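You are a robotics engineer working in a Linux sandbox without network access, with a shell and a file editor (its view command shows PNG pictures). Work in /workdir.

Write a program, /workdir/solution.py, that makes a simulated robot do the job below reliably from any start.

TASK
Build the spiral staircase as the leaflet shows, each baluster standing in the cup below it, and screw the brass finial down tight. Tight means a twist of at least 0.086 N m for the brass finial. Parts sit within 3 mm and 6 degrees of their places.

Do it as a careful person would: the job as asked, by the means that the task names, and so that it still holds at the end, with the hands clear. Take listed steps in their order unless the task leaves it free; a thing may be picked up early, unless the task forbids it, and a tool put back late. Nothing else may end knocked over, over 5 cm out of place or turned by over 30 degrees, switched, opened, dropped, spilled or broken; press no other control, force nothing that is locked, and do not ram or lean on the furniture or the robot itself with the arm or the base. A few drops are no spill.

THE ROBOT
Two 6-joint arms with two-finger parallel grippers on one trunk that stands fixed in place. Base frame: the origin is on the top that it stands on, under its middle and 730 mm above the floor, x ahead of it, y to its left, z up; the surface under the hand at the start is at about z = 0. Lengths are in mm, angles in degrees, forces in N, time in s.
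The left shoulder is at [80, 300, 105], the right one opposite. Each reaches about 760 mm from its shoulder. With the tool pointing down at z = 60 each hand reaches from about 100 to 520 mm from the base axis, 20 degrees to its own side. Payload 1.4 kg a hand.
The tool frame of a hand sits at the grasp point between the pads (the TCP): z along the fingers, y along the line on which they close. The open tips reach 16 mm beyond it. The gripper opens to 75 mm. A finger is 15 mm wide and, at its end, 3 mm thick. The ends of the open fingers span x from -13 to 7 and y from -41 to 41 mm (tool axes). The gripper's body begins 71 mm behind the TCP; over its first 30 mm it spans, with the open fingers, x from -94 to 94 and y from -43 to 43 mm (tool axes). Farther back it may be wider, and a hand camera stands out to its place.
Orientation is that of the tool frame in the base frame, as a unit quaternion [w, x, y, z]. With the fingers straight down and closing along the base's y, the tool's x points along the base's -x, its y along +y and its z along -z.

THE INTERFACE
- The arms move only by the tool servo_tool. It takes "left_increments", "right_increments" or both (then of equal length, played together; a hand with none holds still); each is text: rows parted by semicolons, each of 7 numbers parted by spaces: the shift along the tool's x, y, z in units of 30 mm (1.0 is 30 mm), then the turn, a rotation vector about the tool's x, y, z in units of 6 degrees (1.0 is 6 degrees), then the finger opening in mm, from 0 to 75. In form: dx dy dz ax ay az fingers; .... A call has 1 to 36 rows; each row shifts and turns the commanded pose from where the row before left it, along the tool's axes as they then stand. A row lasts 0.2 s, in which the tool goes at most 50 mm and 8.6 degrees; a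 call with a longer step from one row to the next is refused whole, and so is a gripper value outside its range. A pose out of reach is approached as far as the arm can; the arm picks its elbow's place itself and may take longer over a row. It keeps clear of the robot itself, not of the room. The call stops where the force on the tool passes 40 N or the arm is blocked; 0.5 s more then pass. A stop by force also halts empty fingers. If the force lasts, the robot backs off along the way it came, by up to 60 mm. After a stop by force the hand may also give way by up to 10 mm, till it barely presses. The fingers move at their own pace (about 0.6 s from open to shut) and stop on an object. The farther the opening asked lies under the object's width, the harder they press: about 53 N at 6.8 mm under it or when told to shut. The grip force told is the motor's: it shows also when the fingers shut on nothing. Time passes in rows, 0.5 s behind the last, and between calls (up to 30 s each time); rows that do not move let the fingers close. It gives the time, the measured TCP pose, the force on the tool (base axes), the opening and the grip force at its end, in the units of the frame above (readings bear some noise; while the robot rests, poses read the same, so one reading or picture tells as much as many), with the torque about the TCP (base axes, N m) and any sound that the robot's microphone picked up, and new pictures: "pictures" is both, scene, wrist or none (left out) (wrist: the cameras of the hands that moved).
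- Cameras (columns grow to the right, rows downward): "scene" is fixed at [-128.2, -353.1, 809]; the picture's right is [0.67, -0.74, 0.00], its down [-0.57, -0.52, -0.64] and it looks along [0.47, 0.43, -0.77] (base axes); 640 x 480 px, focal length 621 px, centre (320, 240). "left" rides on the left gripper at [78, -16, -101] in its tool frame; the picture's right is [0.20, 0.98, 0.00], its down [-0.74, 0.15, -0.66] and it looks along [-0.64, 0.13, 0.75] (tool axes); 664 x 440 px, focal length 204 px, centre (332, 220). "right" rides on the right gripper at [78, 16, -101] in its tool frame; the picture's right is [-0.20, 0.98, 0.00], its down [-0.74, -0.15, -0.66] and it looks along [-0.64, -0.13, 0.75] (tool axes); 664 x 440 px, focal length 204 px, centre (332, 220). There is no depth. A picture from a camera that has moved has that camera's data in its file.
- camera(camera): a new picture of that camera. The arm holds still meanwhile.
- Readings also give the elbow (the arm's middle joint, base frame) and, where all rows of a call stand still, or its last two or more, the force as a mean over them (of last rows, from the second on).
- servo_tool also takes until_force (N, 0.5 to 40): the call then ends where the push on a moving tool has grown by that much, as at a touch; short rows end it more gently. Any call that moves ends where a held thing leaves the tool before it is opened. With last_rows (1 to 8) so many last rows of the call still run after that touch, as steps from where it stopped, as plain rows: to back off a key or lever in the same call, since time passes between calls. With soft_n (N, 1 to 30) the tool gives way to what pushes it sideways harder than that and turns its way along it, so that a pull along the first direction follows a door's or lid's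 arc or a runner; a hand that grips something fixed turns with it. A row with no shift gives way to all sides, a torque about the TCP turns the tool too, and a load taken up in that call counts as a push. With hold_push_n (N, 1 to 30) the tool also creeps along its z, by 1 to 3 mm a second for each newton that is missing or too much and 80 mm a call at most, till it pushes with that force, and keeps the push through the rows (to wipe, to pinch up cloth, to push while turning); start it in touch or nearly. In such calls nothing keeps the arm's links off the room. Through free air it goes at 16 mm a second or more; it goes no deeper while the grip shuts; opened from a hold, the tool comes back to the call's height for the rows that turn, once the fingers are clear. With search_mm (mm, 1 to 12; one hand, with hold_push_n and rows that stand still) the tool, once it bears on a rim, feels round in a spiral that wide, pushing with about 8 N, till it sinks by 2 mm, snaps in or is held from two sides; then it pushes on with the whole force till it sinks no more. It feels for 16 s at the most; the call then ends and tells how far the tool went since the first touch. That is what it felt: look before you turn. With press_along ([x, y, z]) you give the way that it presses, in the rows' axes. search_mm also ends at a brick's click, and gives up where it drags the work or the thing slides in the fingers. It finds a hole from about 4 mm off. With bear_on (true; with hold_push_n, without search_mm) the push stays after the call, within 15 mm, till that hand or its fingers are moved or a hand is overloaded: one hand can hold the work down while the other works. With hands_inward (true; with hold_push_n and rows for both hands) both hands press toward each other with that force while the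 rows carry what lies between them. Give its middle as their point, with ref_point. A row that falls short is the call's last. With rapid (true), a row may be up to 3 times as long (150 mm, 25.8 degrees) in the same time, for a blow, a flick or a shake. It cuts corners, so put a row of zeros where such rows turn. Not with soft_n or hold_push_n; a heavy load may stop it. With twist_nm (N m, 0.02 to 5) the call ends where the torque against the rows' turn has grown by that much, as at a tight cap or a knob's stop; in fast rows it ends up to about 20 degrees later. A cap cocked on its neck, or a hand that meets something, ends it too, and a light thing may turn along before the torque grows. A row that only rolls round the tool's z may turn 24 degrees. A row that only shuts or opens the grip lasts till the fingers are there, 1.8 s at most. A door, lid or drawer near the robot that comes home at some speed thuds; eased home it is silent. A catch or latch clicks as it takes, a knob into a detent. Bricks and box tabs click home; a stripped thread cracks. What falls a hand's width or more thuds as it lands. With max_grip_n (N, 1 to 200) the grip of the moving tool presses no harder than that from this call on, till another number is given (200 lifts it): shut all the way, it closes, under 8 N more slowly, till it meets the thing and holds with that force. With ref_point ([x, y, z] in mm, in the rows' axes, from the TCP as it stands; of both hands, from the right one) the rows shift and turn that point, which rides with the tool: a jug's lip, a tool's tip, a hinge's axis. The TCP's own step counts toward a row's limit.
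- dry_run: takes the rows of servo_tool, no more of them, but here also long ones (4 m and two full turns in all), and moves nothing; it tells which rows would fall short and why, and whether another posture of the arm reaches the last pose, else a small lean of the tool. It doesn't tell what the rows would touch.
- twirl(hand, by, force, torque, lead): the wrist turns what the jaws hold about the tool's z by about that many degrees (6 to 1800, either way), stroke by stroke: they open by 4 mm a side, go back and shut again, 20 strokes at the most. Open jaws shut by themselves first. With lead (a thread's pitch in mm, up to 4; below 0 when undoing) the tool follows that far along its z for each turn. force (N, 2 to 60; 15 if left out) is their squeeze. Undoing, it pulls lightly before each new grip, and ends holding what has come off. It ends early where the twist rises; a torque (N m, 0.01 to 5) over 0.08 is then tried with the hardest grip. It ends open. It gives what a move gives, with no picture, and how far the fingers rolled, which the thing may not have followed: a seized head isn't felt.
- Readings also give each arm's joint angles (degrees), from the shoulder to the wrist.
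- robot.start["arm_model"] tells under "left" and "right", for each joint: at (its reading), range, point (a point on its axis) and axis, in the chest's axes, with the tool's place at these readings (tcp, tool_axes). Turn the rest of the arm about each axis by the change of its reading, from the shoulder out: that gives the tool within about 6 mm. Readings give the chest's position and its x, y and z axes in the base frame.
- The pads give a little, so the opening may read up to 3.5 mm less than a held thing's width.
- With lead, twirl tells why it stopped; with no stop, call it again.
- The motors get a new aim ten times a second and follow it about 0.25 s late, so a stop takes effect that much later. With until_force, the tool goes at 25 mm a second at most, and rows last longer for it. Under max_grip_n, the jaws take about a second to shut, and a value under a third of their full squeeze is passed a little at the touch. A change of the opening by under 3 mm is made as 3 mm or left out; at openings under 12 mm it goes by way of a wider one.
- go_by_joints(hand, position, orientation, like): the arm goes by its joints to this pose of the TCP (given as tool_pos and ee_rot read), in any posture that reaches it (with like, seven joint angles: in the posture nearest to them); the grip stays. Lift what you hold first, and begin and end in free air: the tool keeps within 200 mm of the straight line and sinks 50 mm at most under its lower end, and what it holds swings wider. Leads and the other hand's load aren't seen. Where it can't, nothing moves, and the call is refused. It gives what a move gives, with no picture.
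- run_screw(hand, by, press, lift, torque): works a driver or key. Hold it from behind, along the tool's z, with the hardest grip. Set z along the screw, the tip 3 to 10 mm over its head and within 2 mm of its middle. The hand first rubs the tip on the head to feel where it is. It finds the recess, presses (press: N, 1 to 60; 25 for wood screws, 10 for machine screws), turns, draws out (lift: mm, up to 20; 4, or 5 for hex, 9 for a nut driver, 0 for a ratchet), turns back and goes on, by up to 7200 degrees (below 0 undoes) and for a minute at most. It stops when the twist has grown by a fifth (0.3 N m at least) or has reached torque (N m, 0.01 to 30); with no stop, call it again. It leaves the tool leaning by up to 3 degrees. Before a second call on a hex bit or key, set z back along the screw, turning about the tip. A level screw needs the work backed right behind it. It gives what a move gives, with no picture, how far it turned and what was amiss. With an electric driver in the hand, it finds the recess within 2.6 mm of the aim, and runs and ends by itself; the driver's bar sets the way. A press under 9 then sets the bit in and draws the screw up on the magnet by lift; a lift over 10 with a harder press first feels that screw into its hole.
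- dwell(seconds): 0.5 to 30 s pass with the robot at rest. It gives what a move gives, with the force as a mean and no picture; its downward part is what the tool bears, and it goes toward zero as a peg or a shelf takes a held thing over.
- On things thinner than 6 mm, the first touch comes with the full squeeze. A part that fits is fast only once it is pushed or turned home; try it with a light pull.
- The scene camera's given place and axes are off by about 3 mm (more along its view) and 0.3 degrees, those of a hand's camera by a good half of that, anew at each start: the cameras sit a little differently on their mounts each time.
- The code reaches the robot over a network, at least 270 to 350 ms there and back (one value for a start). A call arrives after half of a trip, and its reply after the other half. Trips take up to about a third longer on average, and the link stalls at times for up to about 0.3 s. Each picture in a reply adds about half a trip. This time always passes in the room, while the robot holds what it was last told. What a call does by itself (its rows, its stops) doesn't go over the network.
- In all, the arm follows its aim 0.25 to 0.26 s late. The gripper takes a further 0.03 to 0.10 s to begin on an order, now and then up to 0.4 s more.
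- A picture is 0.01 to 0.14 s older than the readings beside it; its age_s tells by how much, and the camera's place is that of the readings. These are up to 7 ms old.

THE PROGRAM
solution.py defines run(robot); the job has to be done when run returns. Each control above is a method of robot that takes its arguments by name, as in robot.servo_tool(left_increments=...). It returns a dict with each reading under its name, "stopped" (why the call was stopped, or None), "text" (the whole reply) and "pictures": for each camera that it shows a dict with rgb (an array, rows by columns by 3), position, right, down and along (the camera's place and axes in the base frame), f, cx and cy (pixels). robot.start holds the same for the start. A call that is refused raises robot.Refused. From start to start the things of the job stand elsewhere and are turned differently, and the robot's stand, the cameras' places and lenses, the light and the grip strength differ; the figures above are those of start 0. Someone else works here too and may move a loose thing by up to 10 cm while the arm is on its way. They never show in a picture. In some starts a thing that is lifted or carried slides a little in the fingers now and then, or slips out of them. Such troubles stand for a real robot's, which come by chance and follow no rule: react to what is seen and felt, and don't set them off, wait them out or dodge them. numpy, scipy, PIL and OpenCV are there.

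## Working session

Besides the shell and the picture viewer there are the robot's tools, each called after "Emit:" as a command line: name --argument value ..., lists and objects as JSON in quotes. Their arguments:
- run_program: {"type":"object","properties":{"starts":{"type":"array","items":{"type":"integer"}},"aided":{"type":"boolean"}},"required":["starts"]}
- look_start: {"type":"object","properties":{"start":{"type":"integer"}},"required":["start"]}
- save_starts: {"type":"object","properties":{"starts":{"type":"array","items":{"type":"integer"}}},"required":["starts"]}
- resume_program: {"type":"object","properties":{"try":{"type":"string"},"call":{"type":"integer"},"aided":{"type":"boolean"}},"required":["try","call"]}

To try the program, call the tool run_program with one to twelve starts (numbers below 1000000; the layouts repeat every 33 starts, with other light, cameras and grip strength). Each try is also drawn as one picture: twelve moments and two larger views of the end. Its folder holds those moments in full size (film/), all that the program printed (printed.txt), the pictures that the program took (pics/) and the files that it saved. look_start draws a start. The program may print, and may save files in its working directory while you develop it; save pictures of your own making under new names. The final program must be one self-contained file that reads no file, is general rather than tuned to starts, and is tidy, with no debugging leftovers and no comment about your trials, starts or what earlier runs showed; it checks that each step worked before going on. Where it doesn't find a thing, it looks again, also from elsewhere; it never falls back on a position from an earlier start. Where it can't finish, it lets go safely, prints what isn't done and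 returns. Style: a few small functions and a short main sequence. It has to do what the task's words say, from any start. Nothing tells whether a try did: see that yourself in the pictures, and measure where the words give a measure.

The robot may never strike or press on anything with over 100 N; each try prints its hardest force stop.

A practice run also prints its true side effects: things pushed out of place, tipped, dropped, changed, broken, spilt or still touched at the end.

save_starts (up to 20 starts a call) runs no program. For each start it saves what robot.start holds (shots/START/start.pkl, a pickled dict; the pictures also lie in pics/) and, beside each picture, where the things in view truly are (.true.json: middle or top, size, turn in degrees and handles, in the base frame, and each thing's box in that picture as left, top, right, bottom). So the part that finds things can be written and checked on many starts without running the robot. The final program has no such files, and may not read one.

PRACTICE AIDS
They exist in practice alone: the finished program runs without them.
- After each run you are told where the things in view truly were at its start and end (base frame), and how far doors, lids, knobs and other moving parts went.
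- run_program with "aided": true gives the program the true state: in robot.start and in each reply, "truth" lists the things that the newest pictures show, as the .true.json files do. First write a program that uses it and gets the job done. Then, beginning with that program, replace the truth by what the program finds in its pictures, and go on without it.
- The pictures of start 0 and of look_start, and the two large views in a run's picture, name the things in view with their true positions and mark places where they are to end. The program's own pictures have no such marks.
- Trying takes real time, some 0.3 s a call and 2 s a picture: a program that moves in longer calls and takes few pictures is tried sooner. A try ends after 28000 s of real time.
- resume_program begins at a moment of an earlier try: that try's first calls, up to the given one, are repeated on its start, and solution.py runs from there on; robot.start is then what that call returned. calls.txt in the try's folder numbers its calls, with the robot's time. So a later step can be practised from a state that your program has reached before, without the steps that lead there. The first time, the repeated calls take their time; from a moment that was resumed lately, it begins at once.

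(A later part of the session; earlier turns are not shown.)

```bash
cd /workdir && cat src/a_geometry.py src/b_vision.py
```

```text
"""Builds the spiral staircase: newel post, seven treads, landing, sleeve and finial."""
from collections import Counter
from contextlib import suppress
from functools import cached_property, lru_cache
from itertools import chain, product

import cv2
import numpy as np
from numpy.linalg import inv, norm
from scipy.optimize import least_squares
from scipy.sparse.csgraph import dijkstra
from scipy.spatial import ConvexHull


class Trouble(Exception):
    """A step that did not work."""


# ---------------------------------------------------------------- poses (4 x 4, mm and degrees)

def shift(x=0.0, y=0.0, z=0.0):
    pose = np.eye(4)
    pose[:3, 3] = x, y, z
    return pose


def turn(x=0.0, y=0.0, z=0.0):
    pose = np.eye(4)
    pose[:3, :3] = cv2.Rodrigues(np.radians([x, y, z]))[0]
    return pose


def rotation(pose):
    return np.degrees(cv2.Rodrigues(np.ascontiguousarray(pose[:3, :3]))[0].ravel())


def about(point, motion):
    return shift(*point) @ motion @ shift(*-np.asarray(point))


def place(pose, points):
    """Points, or beads (x, y, z, radius), carried by a pose or by each of an array of poses."""
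    points = np.asarray(points, float)
    offset = pose[..., :3, 3] if pose.ndim == 2 else pose[..., None, :3, 3]
    moved = points[..., :3] @ np.swapaxes(pose[..., :3, :3], -1, -2) + offset
    return np.concatenate([moved, points[..., 3:] + 0 * moved[..., :1]], -1)


def unit(vectors):
    return vectors / (norm(vectors, axis=-1, keepdims=True) + 1e-9)


def polar(radius, angle, z):
    return np.array([radius * np.cos(np.radians(angle)), radius * np.sin(np.radians(angle)), z])


def bearing(vector):
    return np.degrees(np.arctan2(vector[1], vector[0]))


def wrap(angle):
    return (angle + 180) % 360 - 180


def between(start, end, step=10.0, angle=4.0):
    """Poses along the straight way from start (left out) to end."""
    move, spin = end[:3, 3] - start[:3, 3], rotation(inv(start) @ end)
    count = int(np.ceil(max(norm(move) / step, norm(spin) / angle, 1e-6)))
    return [shift(*move * i / count) @ start @ turn(*spin * i / count) for i in range(1, count + 1)]


def from_reading(position, quaternion):
    w, axis = quaternion[0], np.array(quaternion[1:])
    return shift(*position) @ turn(*unit(axis) * np.degrees(2 * np.arctan2(norm(axis), w)))


def upright(direction):
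    """The least turn that makes a direction point up."""
    return turn(*unit(np.cross(direction, (0, 0, 1))) * np.degrees(np.arccos(unit(direction)[2])))


def quaternion_of(pose):
    spin = rotation(pose)
    half = np.radians(norm(spin)) / 2
    return [float(v) for v in (np.cos(half), *unit(spin) * np.sin(half))]


# ---------------------------------------------------------------- kinematics

DOWN = np.diag([-1.0, 1, -1, 1])
LOWEST = np.array([-148, -88, 20, -88, 2, -118.0])
HIGHEST = np.array([173, 118, 175, 88, 178, 118.0])
WRIST_TO_TCP = np.array([44, 0, 166.3])


def tool(position, heading, lean):
    """Tool pose whose fingers lean from straight down toward the heading, the camera trailing."""
    return shift(*position) @ turn(z=heading) @ turn(y=-lean) @ DOWN


def backed(poses, distance):
    """Tool poses drawn back and up."""
    poses = np.array(poses)
    poses[..., :3, 3] += distance * unit([0, 0, 1] - poses[..., :3, 2])
    return poses


def joint_turns(axis, angles):
    a, b = (axis + 1) % 3, (axis + 2) % 3
    poses = np.zeros(np.shape(angles) + (4, 4)) + np.eye(4)
    cos, sin = np.cos(np.radians(angles)), np.sin(np.radians(angles))
    poses[..., a, a], poses[..., a, b], poses[..., b, a], poses[..., b, b] = cos, -sin, sin, cos
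    return poses


def links(side, joints):
    """Frames of shoulder, elbow, forearm's end, wrist and tool; side is 1 for the left arm, -1 for the right."""
    q = np.moveaxis(np.asarray(joints, float), -1, 0)
    shoulder = shift(60, 300 * side, 105) @ joint_turns(2, -side * q[0]) @ shift(x=20)
    elbow = shoulder @ joint_turns(1, q[1]) @ shift(z=264)
    forearm = elbow @ joint_turns(1, q[2] - 90) @ shift(245, 0, 60)
    wrist = forearm @ joint_turns(1, q[3] - 90) @ shift(z=-74)
    hand = wrist @ joint_turns(0, side * (q[4] - 90)) @ joint_turns(2, side * q[5])
    return shoulder, elbow, forearm, wrist, hand @ DOWN @ shift(*WRIST_TO_TCP)


def forward(side, joints):
    return links(side, joints)[-1]


def inverse(side, poses):
    """Joint angles for tool poses; beyond their limits where a pose is out of reach."""
    poses = np.asarray(poses)
    wrist = poses[..., :3, 3] - poses[..., :3, :3] @ WRIST_TO_TCP - [60, 300 * side, 105]
    azimuth = np.degrees(np.arctan2(wrist[..., 1], wrist[..., 0]))
    local = joint_turns(2, -azimuth) @ poses @ DOWN
    pitch = np.arctan2(local[..., 0, 2], local[..., 2, 2])
    swing = np.arcsin(np.clip(-local[..., 1, 2], -1, 1))
    roll = np.arctan2(local[..., 1, 0], local[..., 1, 1])
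    x = np.hypot(wrist[..., 0], wrist[..., 1]) - 20 + 74 * np.sin(pitch)
    z = wrist[..., 2] + 74 * np.cos(pitch)
    forearm = np.hypot(245, 60)
    cos = (x * x + z * z - 264 ** 2 - forearm ** 2) / (2 * 264 * forearm)
    bend = np.arccos(np.clip(cos, -1, 1)) - np.arccosh(np.maximum(cos, 1))
    q2 = np.degrees(np.arctan2(x, z) - np.arctan2(forearm * np.sin(bend), 264 + forearm * cos))
    q3 = np.degrees(bend + np.arctan2(60, 245))
    return np.stack([-side * azimuth, q2, q3, np.degrees(pitch) + 180 - q2 - q3,
                     90 + side * np.degrees(swing), side * np.degrees(roll)], -1)


def slack(joints):
    """Degrees left to the nearest joint limit."""
    return np.minimum(joints - LOWEST, HIGHEST - joints).min(-1)


# ---------------------------------------------------------------- pictures

GREEN, BRASS, WOOD, FREE = range(4)  # layers of a picture


def shades(rgb):
    """For green and for brass, a value that is low on a part and higher beside it."""
    red, green, blue = np.moveaxis(rgb, -1, 0)
    return np.stack([red, 255 * (blue + 4) / (red + green + 8)], -1)


def tints(rgb):
    """The shades, made independent of how bright the light is."""
    values = np.log(shades(rgb) + 8) * np.float32([0.7, 1.3])
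    values[..., GREEN] += 1.5 * np.log((rgb[..., 0] + 8) / (rgb[..., 1] + 8))
    return values


class View:
    """A picture together with the pose of the camera that took it."""

    def __init__(self, picture, pose=None, hand=()):
        self.rgb, self.hand = np.ascontiguousarray(picture["rgb"], np.uint8), hand
        self.focal, self.centre = picture["f"], np.array([picture["cx"], picture["cy"]]) - 0.5
        self.pose = camera_pose(picture) if pose is None else pose

    @cached_property
    def marks(self):
        """How much each pixel stands out as green or brass, looks like wood, and is left free by the hand."""
        red, green, blue = np.moveaxis(np.float32(self.rgb) + 8, -1, 0)
        dark, brass, tinged = (cv2.morphologyEx(blur(image, 0.5), cv2.MORPH_BLACKHAT, np.ones((35, 35)))
                               for image in (*np.moveaxis(tints(np.float32(self.rgb)), -1, 0), np.log(red / green)))
        marks = np.clip(np.dstack([np.minimum(dark / 1.3, tinged / 0.3), brass - 0.4]), 0, 1)
        marks = blur(0.5 * (marks + cv2.dilate(marks, np.ones((3, 3)))), 0.8)
        marks = np.dstack([marks, np.clip(np.log(red / blue), 0, 0.55), np.ones_like(red)])
        for solids, pose in self.hand:
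            for solid in solids:
                corners = np.clip(self.project(place(pose, solid.corners)), -9999, 9999).astype(np.int32)
                cv2.fillConvexPoly(marks, cv2.convexHull(corners), (0, 0, 0, 0))
        return np.uint8(255 * marks)

    def marks_at(self, points):
        return sample(self.marks, self.project(points)) / 255

    @property
    def eye(self):
        return self.pose[:3, 3]

    def project(self, points):
        local = (points - self.eye) @ self.pose[:3, :3]
        return local[..., :2] / np.maximum(local[..., 2:], 1e-3) * self.focal + self.centre

    def inside(self, pixels, margin=3):
        return ((pixels > margin) & (pixels < np.array(self.rgb.shape[1::-1]) - 1 - margin)).all(-1)

    def on_level(self, pixels, level):
        """Where the pixels' rays meet the x-y plane of a pose."""
        rays = np.c_[(pixels - self.centre) / self.focal, np.ones(len(pixels))] @ self.pose[:3, :3].T
        drop = np.minimum(rays @ level[:3, 2], -1e-3)
        return self.eye + rays * ((level[:3, 3] - self.eye) @ level[:3, 2] / drop)[:, None]


def camera_pose(picture):
    u, _, vt = np.linalg.svd(np.array([picture["right"], picture["down"], picture["along"]]).T)
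    pose = shift(*picture["position"])
    pose[:3, :3] = u @ vt
    return pose


def sample(image, pixels):
    """Bilinear values of an image at any array of pixels; zero outside."""
    flat = np.clip(pixels.reshape(-1, 2), -9, 9999).astype(np.float32)
    grid = np.resize(flat, (len(flat) // 1000 + 1, 1000, 2))
    values = np.float32(cv2.remap(image, grid, None, cv2.INTER_LINEAR))
    return values.reshape(-1, *image.shape[2:])[:len(flat)].reshape(pixels.shape[:-1] + image.shape[2:])


def blur(image, sigma):
    return cv2.GaussianBlur(image, (0, 0), sigma)


def align(view, pose, points, pixels, normals, prior, doubt, scale, colours=None):
    """Moves a pose so that its points project onto the lines through the pixels.

    doubt: how far the pose may be from the prior, as (x, y, z, turn x, turn y, turn z).
    An outline may show a little wider or narrower than it is, by a halo for each of its colours."""
    weights, halo = np.diag((0.25 / np.r_[doubt, 0.5, 0.7]) ** 2), np.zeros(2)
    kinds = np.zeros((len(points), 2)) if colours is None else np.eye(2)[colours]
    for _ in range(5):
        world = place(pose, points)
        local = (world - view.eye) @ view.pose[:3, :3]
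        miss = ((view.project(world) - pixels) * normals).sum(1) + kinds @ halo
        slope = np.c_[normals, -(normals * local[:, :2]).sum(1) / local[:, 2]] * (view.focal / local[:, 2:])
        slope = slope @ view.pose[:3, :3].T
        slope = np.c_[slope, np.radians(np.cross(world - pose[:3, 3], slope)), kinds]
        trust = slope.T / (1 + (miss / scale) ** 2) ** 2
        away = np.r_[pose[:3, 3] - prior[:3, 3], rotation(pose @ inv(prior)), halo]
        step = -np.linalg.solve(trust @ slope + weights, trust @ miss + weights @ away)
        pose = shift(*step[:3]) @ about(pose[:3, 3], turn(*step[3:6])) @ pose
        halo += step[6:]
    return pose, miss


# ---------------------------------------------------------------- the tiled base (origin: foot of the pole)

TILE, DECK, POLE = 19.5, 14.0, 204.0


def lattice(half):
    i, j = np.mgrid[-half:half + 1, -half:half + 1].reshape(2, -1)
    return np.c_[i, j, 0 * i] * TILE


def tile_corners(view):
    """Pixels where two red and two white tiles meet."""
    red, grey, blue = cv2.split(np.float32(view.rgb))
    smooth = blur(np.log(grey + 10), 1.2)
    xx, yy, xy = (cv2.Sobel(smooth, cv2.CV_32F, *order) for order in ((2, 0), (0, 2), (1, 1)))
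    saddle = xy ** 2 - xx * yy
    peaks = (saddle == cv2.dilate(saddle, np.ones((5, 5)))) & (saddle > 0.006)
    redness = blur((red - 2 * grey + blue) / (red + grey + blue + 20), 1)
    colourful = cv2.morphologyEx(redness, cv2.MORPH_GRADIENT, np.ones((9, 9))) > 0.022
    pixels = np.argwhere(peaks & colourful)[:, ::-1].astype(np.float32)
    pixels = pixels[view.inside(pixels, 5)]
    if not len(pixels):
        return pixels
    pixels = cv2.cornerSubPix(grey, pixels.reshape(-1, 1, 2).copy(), (3, 3), (-1, -1), (3, 30, 0.01)).reshape(-1, 2)
    angles = np.arange(16) * np.pi / 8
    ring = sample(smooth, pixels[:, None] + 3 * np.c_[np.cos(angles), np.sin(angles)])
    symmetric = (ring[:, :8] - ring[:, 8:]).std(1) < 0.6 * ring.std(1)
    return pixels[symmetric & (sample(saddle, pixels) > 0.6 * ring.var(1))]


def match_tiles(view, corners, pose, grid, radii):
    """Fits a pose to the tile corners, spreading from its origin; also tells which grid points agree."""
    prior, agree = pose, np.zeros(len(grid), bool)
    for radius, scale in radii:
        gaps = norm(place(inv(pose), view.on_level(corners, pose))[None] - grid[:, None], axis=2)
        near = (gaps.min(1) < 0.3 * TILE) & (norm(grid, axis=1) < radius * TILE)
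        if near.sum() < 4:
            break
        pose, miss = align(view, pose, grid[near].repeat(2, 0), corners[gaps.argmin(1)[near]].repeat(2, 0),
                           np.tile(np.eye(2), (near.sum(), 1)), prior, [8, 8, 8, 2, 2, 2], scale)
        agree[:] = False
        agree[near] = norm(miss.reshape(-1, 2), axis=1) < 0.5
    return pose, agree


def track_base(view, expected):
    """The base's pose as a view shows it near where it is expected, and how many corners agree."""
    corners = tile_corners(view)
    if len(corners) < 4:
        return expected, 0
    pose, agree = match_tiles(view, corners, expected, lattice(3), [(5, 4), (5, 1.5), (5, 0.6), (5, 0.4)])
    return pose, agree.sum()


def tile_edges(view, expected):
    """The tiles near where they are expected, in the form in which `trace` gives edges; or None."""
    pose, count = track_base(view, expected)
    points, normals = lattice(2).repeat(4, 0), np.tile([[1, 0], [0, 1], [-1, 0], [0, -1]], (25, 1))
    return (points, view.project(place(pose, points)), normals, GREEN) if count >= 10 else None


def tiles_on(view, corners, level):
    """The poses of the base that tile corners near a level allow, and how many of the corners agree."""
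    ground = place(inv(level), view.on_level(corners, level))
    offsets = ground[None] - ground[:, None]
    neighbours = abs(norm(offsets, axis=2) - TILE) < 3.5
    yaws = (np.exp(4j * np.arctan2(offsets[..., 1], offsets[..., 0])) * neighbours).sum(1)
    ranks = norm(place(level, ground) - view.eye, axis=1) - 30 * abs(yaws)
    for seed in sorted(np.flatnonzero(abs(yaws) > 2.6), key=lambda i: ranks[i])[:9:2]:
        pose = level @ shift(*ground[seed]) @ turn(z=np.degrees(np.angle(yaws[seed])) / 4)
        pose, agree = match_tiles(view, corners, pose, lattice(6), [(1.5, 4), (2.5, 2), (3.5, 1.5), (5, 1), (9, 1), (9, 0.5)])
        counts = np.lib.stride_tricks.sliding_window_view(agree.reshape(13, 13), (7, 7)).sum((2, 3)).ravel()
        if counts.max() >= 12:
            even, odd = (sample(view.rgb, view.project(place(pose, lattice(6)[::2][agree[::2]] + [5, side, 0])))[:, 1]
                         for side in (5, -5))
            return [pose @ shift(*lattice(3)[i]) @ turn(z=90 * (i + (np.median(even - odd) < 0)) + half)
                    for i in np.flatnonzero(counts == counts.max()) for half in (0, 180)], counts.max()
    return [], 0


def base_guesses(view):
    """The same for a view whose camera may look a little higher or lower than is thought."""
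    corners, aside = tile_corners(view), unit(np.cross((0, 0, 1), view.pose[:3, 2]))
    levels = (about(view.eye, turn(*pitch * aside)) @ shift(z=DECK) for pitch in (0, 3.5, -3.5))
    return max((tiles_on(view, corners, level) for level in levels), key=lambda guesses: guesses[1])


# ---------------------------------------------------------------- solids and their outlines

class Solid:
    """The convex hull of some points. Without a colour it only hides what lies behind it."""

    def __init__(self, points, colour=None):
        hull = ConvexHull(np.vstack([np.reshape(group, (-1, 3)) for group in points]))
        self.colour, self.facets, self.corners = colour, hull.equations, hull.points[hull.vertices]
        self.planes = np.unique(hull.equations.round(5), axis=0)
        self.pairs = np.c_[np.arange(len(hull.simplices)).repeat(3), hull.neighbors.ravel()]
        self.edges = hull.points[hull.simplices[:, [[1, 2], [0, 2], [0, 1]]].reshape(-1, 2)]

    def outline(self, eye):
        """Points along the silhouette seen from eye, and their outward normals."""
        facing = self.facets @ np.append(eye, 1) > 0
        starts, ends = np.moveaxis(self.edges[facing[self.pairs[:, 0]] & ~facing[self.pairs[:, 1]]], 1, 0)
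        normals = unit(np.cross(ends - starts, starts - eye))
        normals *= np.sign(((starts - self.corners.mean(0)) * normals).sum(1))[:, None]
        lengths = norm(np.cross(ends - starts, unit(starts - eye)), axis=1)
        total = np.cumsum(lengths)
        marks = np.arange(0.7, total[-1], np.clip(norm(eye) / 100, 1.5, 2.5)) if len(total) else total
        edge = np.searchsorted(total, marks)
        return ends[edge] + (starts - ends)[edge] * ((total[edge] - marks) / lengths[edge])[:, None], normals[edge]

    def hides(self, eye, points, margin):
        """Which points lie behind the solid or, if it is dark green, in front of it too."""
        rate = (points - eye) @ self.planes[:, :3].T
        time = (margin - self.planes @ np.append(eye, 1)) / np.where(abs(rate) < 1e-9, 1e-9, rate)
        enter, leave = np.where(rate < 0, time, 0).max(1), np.where(rate >= 0, time, 9).min(1)
        return (enter < leave) & ((enter < 1) | (self.colour == GREEN))


def ring(radius, z, centre=(0, 0, 0)):
    count = 24 if radius > 4 else 12
    return np.array([polar(radius * (1 + 3.3 / count ** 2), 360 * i / count, z) for i in range(count)]) + centre


def post(centre, radius, bottom, top, colour=GREEN):
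    return Solid([ring(radius, bottom, centre), ring(radius, top, centre)], colour)


def bar(start, end, radius):
    way = np.subtract(end, start)
    frame = shift(*start) @ turn(z=bearing(way)) @ turn(y=np.degrees(np.arccos(unit(way)[2])))
    return Solid(place(frame, [ring(radius, 0), ring(radius, norm(way))]), GREEN)


def ball(centre, radius, colour):
    heights = np.sin(np.radians(np.arange(-80, 81, 20)))
    return Solid([ring(radius * np.sqrt(1 - h * h), radius * h, centre) for h in heights], colour)


def box(xs, ys, zs, colour=None, pose=np.eye(4)):
    return Solid(place(pose, [(x, y, z) for x in xs for y in ys for z in zs]), colour)


def outline(eye, solids, pose, others=()):
    """The visible silhouette of a part in its own frame: points, normals and colours."""
    local, rows = place(inv(pose), eye), []
    for index, solid in enumerate(solids):
        if solid.colour is not None:
            points, normals = solid.outline(local)
            rows.append(np.c_[points, normals, np.full((len(points), 2), (solid.colour, index))])
    rows = np.vstack(rows)
    for index, solid in enumerate(solids):
        rows = rows[~solid.hides(local, rows[:, :3], -0.2 if solid.colour is None else 0.7) | (rows[:, 7] == index)]
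    for other_solids, other_pose in others:
        for solid in other_solids:
            rows = rows[~solid.hides(place(inv(other_pose), eye), place(inv(other_pose) @ pose, rows[:, :3]), 1.5)]
    return rows[:, :3], rows[:, 3:6], rows[:, 6].astype(int)


def image_normals(view, pose, points, normals):
    """Where outline points show in the picture, and the outward direction there."""
    world, normals = place(pose, points), normals @ pose[:3, :3].T
    return view.project(world), unit(normals @ view.pose[:3, :2])


def edge_support(view, pixels, outward, colours):
    """How well the picture turns from the part's colour to another across each outline point."""
    inner, outer = (tints(sample(view.rgb, pixels + side * outward)) for side in (-1.1, 1.1))
    rise = np.where(colours == GREEN, outer[..., 0] - inner[..., 0], outer[..., 1] - inner[..., 1])
    return np.clip(rise / 0.4, -0.5, 1) * view.inside(pixels)


def slide(view, pose, points, normals, colours, reach, doubt):
    """Shifts a pose across the line of sight, by up to reach mm, and turns it to where its outline fits best."""
    middle = place(pose, points.mean(0))
    sight, arms = middle - view.eye, place(pose, points) - middle
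    across, outward = unit(np.cross(sight, view.pose[:3, 1])), image_normals(view, pose, points, normals)[1]
    steps = np.arange(-1, 1.001, 1 / np.ceil(reach * view.focal / (sight @ view.pose[:3, 2]) / 1.2)) * reach
    moves = np.stack(np.meshgrid(steps, steps), -1).reshape(-1, 2) @ [across, unit(np.cross(sight, across))]
    moves, dice = np.c_[moves, 0 * moves], np.random.default_rng(0)
    for size in (1, 0.7, 0.5, 0.3, 0):
        moved = middle + arms + moves[:, None, :3] + np.cross(np.radians(moves[:, None, 3:]), arms)
        support = edge_support(view, view.project(moved), outward, colours).mean(1)
        best = moves[np.argsort(0.04 * ((moves / np.r_[[reach] * 3, doubt[3:]] / [1, 1, 1, 3, 3, 3]) ** 2).sum(1) - support)[:12]]
        moves = np.vstack([best, best.repeat(30, 0) + dice.normal(0, size, (360, 6)) * np.r_[0.8, 0.8, 0.8, doubt[3:]]])
    return shift(*best[0, :3]) @ about(middle, turn(*best[0, 3:])) @ pose


def find_edges(view, pixels, outward, colours, reach):
    """For each outline point, the nearest step from dark to bright along its normal."""
    steps = np.arange(-reach - 0.75, reach + 0.76, 0.25)
    line = pixels[:, None] + outward[:, None] * steps[:, None]
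    tangent = outward[:, None, ::-1] * [1, -1]
    profile = sum(shades(sample(view.rgb, line + tangent * aside)) for aside in (-0.7, 0, 0.7)) / 3
    profile = profile[np.arange(len(pixels)), :, colours]
    rise = profile[:, 6:] - profile[:, :-6]
    contrast, steps = rise / (profile[:, 6:] + profile[:, :-6] + 12), steps[3:-3]
    peak = np.argmax(np.minimum(contrast, 0.15 + 0.4 * contrast) * np.exp(-0.5 * (steps / reach) ** 2), 1)
    weight = np.where(abs(steps - steps[peak][:, None]) < 1.1, np.maximum(rise, 0) ** 3, 0)
    found = pixels + outward * (weight @ steps / (weight.sum(1) + 1e-6))[:, None]
    return found, (contrast[np.arange(len(pixels)), peak] > 0.08) & view.inside(pixels, reach + 1)


def trace(view, solids, pose, doubt, reach=0, others=()):
    """Fits a part's outline in one view: its pose, the share of the outline found, and the edges found."""
    prior, others = pose, [*others, *view.hand]
    for stage, search in enumerate((3, 2.5, 2, 1.5, 1.5, 1.2)):
        if stage % 2 == 0:
            points, normals, colours = outline(view.eye, solids, pose, others)
            if view.inside(view.project(place(pose, points))).sum() < 8:
                return prior, 0.0, None
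        if stage == 0 and reach:
            pose = slide(view, pose, points, normals, colours, reach, doubt)
        pixels, outward = image_normals(view, pose, points, normals)
        found, used = find_edges(view, pixels, outward, colours, search)
        edges = points[used], found[used], outward[used], colours[used]
        pose, miss = align(view, pose, *edges[:3], prior, doubt, 0.6 * search, edges[3])
    share = (abs(miss) < 0.5).sum() / max(view.inside(pixels).sum(), 0.6 * len(points))
    return pose, share, [column[abs(miss) < 1] for column in edges]


def fuse(sightings, poses, doubts, camera_doubt=(2.5, 2.5, 2.5, 0.3, 0.3, 0.3), stacked=1):
    """Poses that agree best with (view, number of the pose, edges) sightings. The first view sets the frame.

    Of the first `stacked` poses, each rides on the one before it."""
    views = list(dict.fromkeys(view for view, _, _ in sightings))
    spread = np.r_[np.ravel(doubts), np.tile(camera_doubt, len(views) - 1), np.tile([0.5, 0.7], len(sightings))]

    def moved(pose, by):
        return pose @ shift(*by[:3]) @ turn(*by[3:])

    def placed(steps):
        result = [moved(pose, by) for pose, by in zip(poses, steps.reshape(-1, 6))]
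        for i in range(1, stacked):
            result[i] = result[i - 1] @ inv(poses[i - 1]) @ result[i]
        return result

    def misses(x):
        steps, turns, halos = np.split(x * spread, [6 * len(poses), -2 * len(sightings)])
        errors = [np.eye(4), *(moved(view.pose, by) @ inv(view.pose) for view, by in zip(views[1:], turns.reshape(-1, 6)))]
        now = placed(steps)
        found = [((view.project(place(errors[views.index(view)] @ now[i], points)) - pixels) * normals).sum(1) + halo[colours]
                 for (view, i, (points, pixels, normals, colours)), halo in zip(sightings, halos.reshape(-1, 2))]
        return np.r_[np.arcsinh(np.concatenate(found) / 0.4) * 0.6, x]

    return placed((least_squares(misses, 0 * spread, method="lm", max_nfev=12 * len(spread)).x * spread)[:6 * len(poses)])
```

```bash
cd /workdir && cat src/b_zparts.py src/c_arm.py src/d_room.py
```

```text
# ---------------------------------------------------------------- the parts (origin: bottom of the bore) and the hand

REACH, RISE, PITCH = 61.0, 17.0, 30.0  # from the pole to a baluster; height and angle from one tread to the next
KNOB, RAIL_END = (REACH, 0, 70.6), (55.8, -24.7, 57.1)
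LANDING_POSTS = (0, 26.8, 53.6, 80.6)
FIRST_CUP, SOCKET = -75.0, -108.0  # bearings on the base


def plate(last):
    angles = np.linspace(-4, last, 6)
    return Solid([(polar(68, a, z), polar(2, a, z)) for a in angles for z in (13, RISE)])


def baluster(angle):
    foot = polar(REACH, angle, 0)
    return [post(foot, 1.73, RISE, 72), ball(foot + [0, 0, 73.4], 2.4, GREEN)]


def string(start, end, radius, spacing=7):
    """Beads (x, y, z, radius) along a line."""
    count = round(norm(np.subtract(end, start)) / spacing) + 1
    return np.c_[np.linspace(start, end, count), np.full(count, radius)]


def plate_beads(last):
    return [*((*polar(r, a, 15), 6) for r in (30, 47, 62) for a in np.linspace(8, last - 5, round(r * last / 700))),
            *((*polar(18, a, 15), 3) for a in np.linspace(0, last - 4, 5))]


class Grip:
    """A way to take a part: the tool's pose in the part's frame, the part's width there, and how unwelcome it is.

    Once the fingers have closed it counts as its `held` grip: a slanted one turns the part, a round part has no front."""

    def __init__(self, pose, width, cost, held=None, play=16):
        self.pose, self.width, self.cost, self.held, self.opening = pose, width, cost, held or self, round(width + play)


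def grips(point, headings, leans, width, back=0, cost=0, slant=None):
    square = [Grip(tool(point, heading, lean) @ shift(z=-back), width, cost) for heading in headings for lean in leans]
    return square + [Grip(about(point, turn(*side * np.array(slant))) @ grip.pose, width, cost + 50, grip, 28)
                     for grip in square if slant for side in (-1, -0.5, 0.5, 1)]


def round_grips(height, width, leans, back=0):
    """The grips on a round part: from all sides as it stands, and from above as it lies."""
    standing = grips((0, 0, height), [0], leans, width, back)
    return [*standing, *(Grip(turn(z=a) @ grip.pose, width, 0, grip) for grip in standing for a in range(20, 360, 20)),
            *grips((0, 0, height), [0], range(60, 136, 15), width, 7, 10, slant=(36, 0, 0)),
            *grips((0, 0, height), [180], range(-135, -44, 15), width, 7, 20, slant=(36, 0, 0))]


class Kind:
    """A sort of part: solids for fitting its outline, beads for finding it and for keeping clear of it.

    ups: the directions that may point up as it lies on the table, the handiest first."""

    def __init__(self, name, height, solids, beads, more_beads=(), ups=((-1, 0, 0),), grips=(), holder=(), crown=()):
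        self.name, self.height, self.solids, self.colour, self.grips = name, height, solids, solids[0].colour, grips
        self.skeleton, self.beads = np.vstack(beads), np.vstack([*beads, *more_beads])
        self.corners = np.vstack([solid.corners for solid in solids])
        self.at_rest, self.seated = [*solids, *holder], [*solids, *crown]  # with what shows close by before and after the job
        self.round = not self.beads[:, :2].any()
        self.share = 0.55 if self.colour == BRASS else 0.62  # of its outline that has to show for it to count as found
        self.proud = 7.0 if self.colour == BRASS else 0.0  # how far over its seat it stands until it is screwed down
        self.rests = [self.resting(np.array(up, float)) for up in [(0, 0, 1), *ups]]

    def resting(self, up):
        """The pose in which it lies on the table with a direction up and its first bead over the origin."""
        pose = upright(up)
        return shift(*-place(pose, self.beads[0])[:2], -place(pose, self.corners)[:, 2].min()) @ pose


STEP = [post((0, 0, 0), 8.85, 0, RISE), box((8, 54.9), (-1.5, 1.5), (1.3, 13), GREEN),
        post((REACH, 0, 0), 1.73, 1.5, 13), bar(KNOB, RAIL_END, 1.46), *baluster(0)]
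STEP_BEADS = [(0, 0, 8.5, 10.5), string((18, 0, 6), (48, 0, 6), 5, 10),
              string((REACH, 0, 24), (REACH, 0, 73), 2.5), string(KNOB, RAIL_END, 2)[1:]]
STEP_GRIPS = [*grips((REACH, 0, 34), range(-200, -34, 15), (50, 58, 68), 3.5, back=10, cost=15),
              *grips((0, 0, 11), (*range(-30, 61, 15), *range(150, 241, 15)), (-20, 0, 20, 40, 56, 62), 17.7, back=9, cost=15)]
SPARE_GRIPS = [*grips((58.4, -12.4, 60), (-12, 168), range(-20, 61, 10), 28.4, cost=30),  # where it has fallen or lies in a corner
               *(grip for z in (40, 52) for side in (1, -1)
                 for grip in grips((REACH, 0, z), range(0, 360, 15), side * np.r_[38, 30:151:15], 3.5, back=10, cost=60))]
RAILS = [(polar(REACH, a, 70.2), polar(REACH, b, 70.2)) for a, b in zip(LANDING_POSTS, LANDING_POSTS[1:])]
LEANS = (40, 50, 60, 70, 35, 20, 5, -10, -25)

TREAD = Kind("tread", RISE, [*STEP, plate(34.5), post(polar(REACH, PITCH, 0), 4.55, RISE, 20.3)],
             STEP_BEADS, plate_beads(34.5), [(-6, -30, 95), (-12, 92, 38), (59, 38, -71), (40, -75, -52)],
             [*grips(polar(REACH, -3.5, 62), (78, -102), LEANS, 3.5, slant=(0, 0, 36)), *STEP_GRIPS])
LANDING = Kind("landing", RISE, [*STEP, plate(86), *(bar(*ends, 1.46) for ends in RAILS),
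                                 *(solid for angle in LANDING_POSTS[1:] for solid in baluster(angle))],
               [*STEP_BEADS, *(string(*ends, 2)[1:-1] for ends in RAILS),
                *(string(polar(REACH, a, 24), polar(REACH, a, 73), 2.5) for a in LANDING_POSTS[1:])],
               plate_beads(86), [(-5, -19, 98), (-12, 92, 38), (98, -20, -7), (-84, -53, -8), (59, 46, -67)],
               [*grips(polar(REACH, 77, 62), (157, -23), LEANS, 3.5, slant=(0, 0, 36)),
                *(grip for a in LANDING_POSTS[:3] for grip in grips(polar(59.5, a, 62), (a + 90, a - 90), LEANS, 6)),
                *STEP_GRIPS])
SLEEVE = Kind("sleeve", 56, [post((0, 0, 0), 6.5, 0, 56)], [string((0, 0, 6), (0, 0, 51), 7)],
              grips=round_grips(42, 13, (40, 50, 20)), crown=[post((0, 0, 0), 2.8, 56, 68, BRASS)])
NEWEL = Kind("newel post", 68, [post((0, 0, 0), 3.45, 10, 57), post((0, 0, 0), 2.45, 0, 10), ball((0, 0, 63.3), 4.3, BRASS)],
             [string((0, 0, 16), (0, 0, 58), 4.5)], [(0, 0, 4, 4.5), (0, 0, 65, 5)],
             grips=round_grips(44, 7, (30, 40, 20)), holder=[post((0, 0, 0), 7, -1, 15, None)])
FINIAL = Kind("finial", 34, [post((0, 0, 0), 8.3, 0, 17, BRASS), ball((0, 0, 26.6), 7.4, BRASS)],
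              [string((0, 0, 5), (0, 0, 27), 9)],
              grips=[*round_grips(10, 16.6, (45,), 7),
                     *(Grip(turn(y=-90) @ grip.pose, 34, 40) for grip in grips((17, 0, 0), (90, -90), range(-20, 50, 15), 34, 7))])
BASE = Kind("base", 0, [post(polar(REACH, SOCKET, 0), 6, 0, 10), post(polar(REACH, FIRST_CUP, 0), 4.4, 0, 3.5)],
            [string((0, 0, 0), (0, 0, POLE - 3), 4),
             *(string((x, -66, -12), (x, 66, -12), 15, 22) for x in range(-66, 67, 22))])
ORDER = [NEWEL, *[TREAD] * 7, LANDING, SLEEVE, FINIAL]


class Part:
    """A part and its pose; `lost` if it has to be looked for."""

    def __init__(self, kind, pose, lost=False):
        self.kind, self.pose, self.lost = kind, pose, lost

    def beads(self):
        return place(self.pose, self.kind.beads)

    def middle(self):
        return place(self.pose, self.kind.skeleton[:, :3]).mean(0)

    def side(self):
        """The number of the rest that it lies in: more than 1 if a tread or the landing has fallen over."""
        return 1 if self.kind.round else 1 + int(np.argmax([rest[2, :3] @ self.pose[2, :3] for rest in self.kind.rests[1:]]))

    def lying(self):
        return self.kind.round and abs(self.pose[2, 2]) < 0.7

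    def topple(self):
        """Tips it over its lowest corner into the nearest rest."""
        rest, corners = self.kind.rests[self.side()], place(self.pose, self.kind.corners)
        self.pose = about(corners[corners[:, 2].argmin()], upright(self.pose[:3, :3] @ rest[2, :3])) @ self.pose
        self.pose[2, 3] = rest[2, 3]


@lru_cache(maxsize=None)
def hand_solids(opening):
    """The fingers and the gripper's body, in the tool's frame."""
    sections = [(16, -6, 0, 3), (-12, -24, 0, 8), (-45, -50, 3, 22), (-71, -72, 3, 25)]
    fingers = [Solid([(x, side * (opening / 2 + y), z) for z, back, inner, outer in sections
                      for x in (back, 7) for y in (inner, outer)]) for side in (1, -1)]
    half = max(45, opening / 2 + 26)
    body = Solid([(x, y, z) for x, front in ((-96, -58), (9, -69)) for y in (-half, half) for z in (front, -97)])
    return [*fingers, body, post((-44, 0, 0), 32, -135, -95, None)]


# ---------------------------------------------------------------- arms

FRICTION = np.array([0.45, 0.75, 1.0, 1.1, 0.7, 0.7])  # degrees by which each joint trails its command
SHAKE = FRICTION * [1, 1, -1, 1, 1, 1]


def shaken(path, strength=1.2):
    """A path with a light shake, which keeps the joints from sticking."""
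    return [*(joints + strength * (-1) ** (i // 2) * SHAKE for i, joints in enumerate(path)), path[-1]]


class Arm:
    """One arm. Poses are true ones: `bias` corrects the joint readings, `stand` the place of its foot."""

    def __init__(self, robot, name):
        self.robot, self.name, self.side = robot, name, 1 if name == "left" else -1
        self.root = np.array([60, 300 * self.side, 0])
        self.reply, self.opening, self.mishaps = robot.start, 75.0, 0
        self.threaded = False  # whether what it holds is on the pole or in its socket
        self.load = self.hold = None  # the part in the hand, with its pose in the tool's frame, and the grip on it
        self.grasp = np.eye(4)  # that pose as it was first measured
        self.bias, self.stand, self.droop = np.zeros(6), np.eye(4), np.zeros(6)
        self.aim = self.sent = self.reading()
        self.mount = self.given_mount = inv(self.pose()) @ camera_pose(robot.start["pictures"][name])

    def reading(self):
        return np.delete(self.reply[self.name + "_joint angles"], 2)

    def width(self):
        return self.reply[self.name + "_opening"]

    def holding(self):
        return self.hold is not None and max(2, self.hold.width - 4) < self.width() < self.hold.width + 4

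    def rehold(self):
        """Counts the grip as a new one if the part has turned in the fingers."""
        if self.load and norm(rotation(self.hold.pose @ self.load.pose)) > 5:
            self.hold = Grip(inv(self.load.pose), self.hold.width, self.hold.cost)

    def frames(self, joints):
        return [self.stand @ frame for frame in links(self.side, joints + self.bias)]

    def pose(self):
        return self.frames(self.reading())[-1]

    def goal(self):
        return self.frames(self.aim)[-1]

    def lag(self):
        """By how much the tool stays above its goal."""
        return (self.pose() - self.goal())[2, 3]

    def tips(self, pose):
        """How high the fingertips are at a tool pose."""
        return place(pose, hand_solids(self.opening)[0].corners)[:, 2].min()

    def solve(self, poses):
        return inverse(self.side, inv(self.stand) @ poses) - self.bias

    def anchor(self):
        """Ties the robot's commanded pose to the aim kept here."""
        sent = np.clip(self.aim, LOWEST + 0.5, HIGHEST - 0.5)
        pose = forward(self.side, sent)
        with suppress(self.robot.Refused):
            self.reply = self.robot.go_by_joints(hand=self.name, position=pose[:3, 3].tolist(), orientation=quaternion_of(pose))
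            self.sent, self.droop = sent, np.zeros(6)

    def follow(self, path, **options):
        """Moves through joint positions, one to a row unless they lie too far apart for that."""
        stops = np.clip(np.array(path) - self.droop, LOWEST + 0.5, HIGHEST - 0.5)
        stops = [stop for start, end in zip([self.sent, *stops], stops) for stop in self.swing(start, end, 49, 8.5)]
        for first in range(0, len(stops), 36):
            sent = stops[first:first + 36]
            poses = forward(self.side, [self.sent, *sent])
            rows = [[*step[:3, 3] / 30, *rotation(step) / 6, self.opening] for step in inv(poses[:-1]) @ poses[1:]]
            text = ";".join(" ".join(f"{value:.6f}" for value in row) for row in rows)
            try:
                self.reply = self.robot.servo_tool(**{self.name + "_increments": text}, **options)
            except self.robot.Refused as refusal:
                raise Trouble(f"the {self.name} arm refuses a move: {refusal}") from refusal
            self.aim, self.sent = sent[-1] + self.droop, sent[-1]
            if self.reply["stopped"] or any("reach" in key for key in self.reply):
                self.aim = self.sent = self.reading()
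                raise Trouble(f"the {self.name} arm was stopped: {self.reply['stopped'] or 'out of reach'}")
            if self.load and not self.holding():
                raise Trouble(f"the {self.load.kind.name} has slipped from the {self.name} hand")

    def swing(self, start, end, step=35.0, angle=7.0):
        """The rows of a straight way in joint space."""
        for count in range(1, 200):
            path = np.linspace(start, end, count + 1)
            poses = forward(self.side, path)
            if all(norm(move[:3, 3]) <= step and norm(rotation(move)) <= angle for move in inv(poses[:-1]) @ poses[1:]):
                break
        return list(path[1:])

    def checked(self, path):
        if slack(np.array(path)).min() < -1.5:
            raise Trouble(f"the {self.name} arm cannot reach a pose")
        return list(path)

    def rows(self, poses):
        return self.checked(self.solve(poses))

    def line(self, pose, step=10.0, angle=4.0):
        """The rows of a straight way in space."""
        return self.rows(between(self.goal(), pose, step, angle))

    def settle(self, path=(), strength=1.5):
        """Follows the path, then frees the joints from their friction with a fading shake."""
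        end = path[-1] if len(path) else self.aim
        sizes = np.repeat(np.linspace(strength, 0.6, 6) * (-1) ** np.arange(6), 2)
        self.follow([*path, *(end + size * SHAKE for size in sizes), end])

    def tremble(self, path, strength=1.2):
        self.settle(shaken(path, strength), strength)

    def trim(self, tolerance=2.0):
        """Makes up for the sag of the joints, in free air."""
        for _ in range(2):
            if norm((self.pose() - self.goal())[:3, 3]) > tolerance:
                self.droop = np.clip(self.droop + 0.7 * (self.reading() - self.aim), -1.5, 1.5)
                self.settle()

    def reach(self, pose, tolerance=2.0):
        """Goes straight to a pose through free air."""
        start = self.goal()
        self.settle(self.line(pose))
        if norm((self.pose() - pose)[:3, 3]) > 16:
            self.settle(self.line(start))
            raise Trouble(f"something is in the way of the {self.name} hand")
        self.trim(tolerance)

    def grip(self, opening, force=200):
        self.opening = opening
        self.follow([self.aim], max_grip_n=force)

    def look(self):
        view = View(self.robot.camera(camera=self.name)["pictures"][self.name])
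        view.arm, view.joints, view.opening = self, self.reading(), round(self.width())
        return self.place_view(view)

    def place_view(self, view):
        pose = self.frames(view.joints)[-1]
        view.pose, view.hand = pose @ self.mount, [(hand_solids(view.opening), pose)]
        return view


def calibrate(arm, sightings, bases):
    """Corrects an arm's model by its (joints, base in the camera, index into bases) sightings.

    The first pose of the base stays as it is. Gives the others refined, and how badly it all agrees."""
    joints, seen, indices = (np.array(column) for column in zip(*sightings))
    doubt = np.r_[np.repeat([2.5, 1.5, 0.2, 20, 1], [6, 3, 3, 3, 2]), np.tile([30, 30, 2, 1, 1, 10], len(bases) - 1)]

    def apply(x):
        arm.bias, arm.mount = x[:6].copy(), arm.given_mount @ shift(*x[6:9]) @ turn(*x[9:12])
        arm.stand = shift(*x[12:15]) @ about(arm.root, turn(*x[15:17]))
        return np.array([bases[0], *(base @ shift(*by[:3]) @ turn(*by[3:]) for base, by in zip(bases[1:], x[17:].reshape(-1, 6)))])

    def misses(x):
        poses = apply(x)[indices] @ inv(arm.mount @ seen)
        return np.r_[np.ravel(arm.solve(poses) - joints) / 0.15, x / doubt]

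    fit = least_squares(misses, 0 * doubt, loss="soft_l1", x_scale=doubt, max_nfev=40)
    return list(apply(fit.x)), fit.cost


# ---------------------------------------------------------------- keeping clear of things

LINK_BEADS = [[(-20, 0, -75, 48), (0, 0, 0, 52)],
              [(0, 0, -205, 42), (0, 0, -150, 36), (0, 0, -100, 36), (0, 0, -55, 48), (0, 0, 0, 58)],
              [(-205, 0, -15, 50), (-155, 0, 0, 36), (-105, 0, 0, 36), (-55, 0, 0, 42), (0, 0, 0, 60)],
              [(68, 0, 2, 48)],
              [(-44, 0, -125, 42), (-44, 0, -170, 42)]]
HAND_BEADS = [(-44, 0, -85, 66), (-22, 0, -45, 60), (0, 0, 0, 44)]
MAST = np.vstack([(0, 0, 15, 50), (0, 0, 60, 50), string((-10, 0, 100), (-110, 0, 520), 42, 35)])
BEHIND = string((-215, -500, 185), (-215, 700, 185), 70, 50)  # where an elbow would meet what stands behind the robot


def arm_beads(arm, joints):
    """Beads round an arm's links and its camera (the last four), and the tool's pose."""
    frames = arm.frames(joints)
    camera = [(x, -18 * arm.side, -116, radius) for x, radius in ((10, 12), (35, 12), (60, 12), (90, 24))]
    groups = [place(frame, beads) for frame, beads in zip(frames, LINK_BEADS)]
    return np.concatenate([*groups, place(frames[-1], camera)], -2), frames[-1]


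def bead_gaps(beads, others):
    """For each set of beads, the narrowest gap to the other beads."""
    beads, others = np.float32(beads), np.float32(others)
    squares = ((beads[..., :3] ** 2).sum(-1)[..., None] + (others[..., None, :, :3] ** 2).sum(-1)
               - 2 * beads[..., :3] @ np.swapaxes(others[..., :3], -1, -2))
    return ((np.sqrt(abs(squares)) - others[..., None, :, 3]).min(-1) - beads[..., 3]).min(-1)


def plane_gaps(beads, planes):
    """For each set of beads, the narrowest gap to the convex body that the planes bound."""
    planes = np.asarray(planes, float)
    return ((beads[..., :3] @ planes[:, :3].T + planes[:, 3]).max(-1) - beads[..., 3]).min(-1)


def hand_gaps(beads, poses, opening):
    """For each tool pose and its set of beads, the narrowest gap between them and the hand."""
    local = place(inv(poses), beads)
    rows, columns = np.nonzero((abs(local[..., :3] - [-44, 0, -60]) - local[..., 3:] < [72, 75, 96]).all(-1))
    gaps = np.full(len(poses), 40.0)
    for solid in hand_solids(opening):
        np.minimum.at(gaps, rows, plane_gaps(local[rows, columns, None], solid.planes))
    return gaps


def widening(gaps):
    """The gaps that a way has to keep as it leaves its first position, however narrow that is."""
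    first, steps = np.minimum(gaps[0], max(gaps[0].min(), 3)), np.arange(len(gaps))[:, None]
    return np.minimum(np.minimum(np.maximum(first, 3) + 8 * steps / steps[-1], first + 2 * steps) - 1, 14)


def trail(before, end):
    """The chain of nodes that a shortest-path search found to the end."""
    return [end] if before[end] < 0 else [*trail(before, before[end]), end]


class Room:
    """The arms, and everything that they have to keep clear of."""

    def __init__(self, robot):
        self.robot, self.dice = robot, np.random.default_rng(0)
        self.left, self.right = self.arms = Arm(robot, "left"), Arm(robot, "right")
        self.loose, self.built, self.walls, self.failures = [], [], [], Counter()
        self.margin = 3  # the least comfort that plans allow
        self.shunned = []  # beads round each space in which something may be that has not been found

    @property
    def base(self):
        return self.built[0].pose

    @property
    def parts(self):
        return self.built + self.loose

    def missing(self, kind):
        known = [*self.parts, *(arm.load for arm in self.arms if arm.load)]
        return ORDER.count(kind) - sum(part.kind is kind for part in known)

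    def over_base(self, part):
        return abs(place(inv(self.base), part.middle())[:2]).max() < 75

    def scene(self):
        return View(self.robot.camera(camera="scene")["pictures"]["scene"])

    def move_base(self, pose):
        motion = pose @ inv(self.base)
        for part in self.built:
            part.pose = motion @ part.pose

    def next_seat(self, kind):
        """Where the next part belongs, and how far above that it meets the socket or the pole."""
        if kind is NEWEL:
            return self.base @ shift(*polar(REACH, SOCKET, 0)), 10.0
        height = sum(part.kind.height for part in self.built[2:])
        return self.base @ shift(z=height) @ turn(z=FIRST_CUP + PITCH * len(self.built[2:])), POLE - height

    def gaps(self, arm, joints, opening=None, load=None, parts=None, floor=-8):
        """For each joint position, the gaps to all sorts of obstacles. load: a part with its pose in the tool's frame."""
        joints, opening = np.atleast_2d(joints), round(arm.opening if opening is None else opening)
        other = self.right if arm is self.left else self.left
        others, other_pose = arm_beads(other, other.aim)
        others = np.vstack([others, place(other_pose, HAND_BEADS), *([place(other_pose, other.load.beads())] if other.load else [])])
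        things = np.vstack([place(arm.stand, MAST), place(arm.stand, BEHIND), others + [0, 0, 0, 25],
                            *(part.beads() for part in (self.parts if parts is None else parts))])
        corners = np.pad(np.vstack([solid.corners for solid in hand_solids(opening)]), ((0, 0), (0, 1)))
        gaps = np.full((len(joints), 4 + len(self.shunned) + len(self.walls)), -99.0)
        possible = np.flatnonzero(slack(joints) >= 0.5)
        for first in range(0, len(possible), 64):
            beads, poses = arm_beads(arm, joints[possible[first:first + 64]])
            moving = beads[:, 2:] if load is None else np.hstack([beads[:, 2:], place(poses, load.beads())])
            outermost = np.hstack([moving, place(poses, corners)])
            gaps[possible[first:first + 64]] = np.transpose([
                *(np.minimum(bead_gaps(moving, group), hand_gaps(group, poses, opening)) for group in (things, *self.shunned)),
                np.minimum(bead_gaps(moving[:, 13:], beads[:, :6]), hand_gaps(beads[:, :6], poses, opening)) - 8,
                plane_gaps(outermost[:, 9:], [(0, 0, 1, -floor)]), plane_gaps(beads[:, 2:], [(0, 0, 1, -12)]),
                *(plane_gaps(outermost, wall) for wall in self.walls)])
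        return gaps

    def clearance(self, arm, joints, **options):
        return self.gaps(arm, joints, **options).min(1)

    def comfort(self, arm, poses, **options):
        """For any array of tool poses, the lesser of the gap to other things and the play left in the joints."""
        joints = arm.solve(poses).reshape(-1, 6)
        return np.minimum(self.clearance(arm, joints, **options), 2 * slack(joints) - 4).reshape(np.shape(poses)[:-2])

    def route(self, arm, goal, floor, extra, leeway):
        """Joint positions by which straight moves lead to the goal, or None.

        extra: the number of additional stops near each end; leeway: by how much the gaps may be narrower than usual."""
        @lru_cache(maxsize=None)
        def free(i, j):
            way = np.linspace(stops[i], stops[j], int(abs(stops[i] - stops[j]).max() / 2.5) + 2)
            gaps = self.gaps(arm, way, load=arm.load, floor=floor)
            return (gaps + leeway >= np.minimum(widening(gaps), widening(gaps[::-1])[::-1])).all()

        stops = arm.solve([tool(arm.root + polar(radius, azimuth, z), azimuth, lean) for azimuth in range(-100, 101, 20)
                           for radius in (170, 250, 340, 430) for z, lean in ((160, 10), (240, 30), (320, 45), (270, 70))])
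        for end in (arm.aim, goal) if extra else ():
            poses = [shift(*self.dice.normal(0, 0.4 * far, 3)) @ backed(arm.frames(end)[-1], far) for far in np.linspace(15, 90, extra)]
            stops = np.vstack([stops, arm.solve(poses), self.dice.normal(end, 14, (extra, 6))])
        stops = stops[self.clearance(arm, stops, load=arm.load, floor=floor) + 2 * leeway > 15]
        stops = np.clip([arm.aim, *stops, goal], LOWEST + 1, HIGHEST - 1)
        lengths = norm(stops[:, None] - stops, axis=2) + 10
        for _ in range(600):
            way = trail(dijkstra(lengths, indices=0, return_predecessors=True)[1], len(stops) - 1)
            blocked = [leg for leg in zip(way, way[1:]) if not free(*leg)]
            if not blocked:
                return stops[way] if way[0] == 0 else None
            lengths[tuple(np.transpose(blocked))] = 0

    def travel(self, arm, goal, floor=20):
        """Takes the arm to a joint position and lets it come to rest there."""
        for extra, leeway in ((0, 0), (60, 0), (60, 3), (60, 6))[:2 + 2 * bool(arm.mishaps)]:
            route = self.route(arm, arm.checked([goal])[0], floor, extra, leeway)
            if route is not None:
                arm.anchor()
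                return arm.settle([row for start, end in zip(route, route[1:]) for row in (*arm.swing(start, end), end)])
        raise Trouble(f"the {arm.name} arm finds no free way")

    def park(self, arm):
        """Folds an arm out of the other's way, if it can get there."""
        places = arm.solve([tool(arm.root + polar(180, arm.side * azimuth, 250), arm.side * azimuth, 35) for azimuth in (20, 0, -20)])
        goal = places[np.argmax(self.clearance(arm, places, load=arm.load) > 20)]
        if abs(goal - arm.aim).max() > 1:
            with suppress(Trouble):
                self.travel(arm, goal)
```

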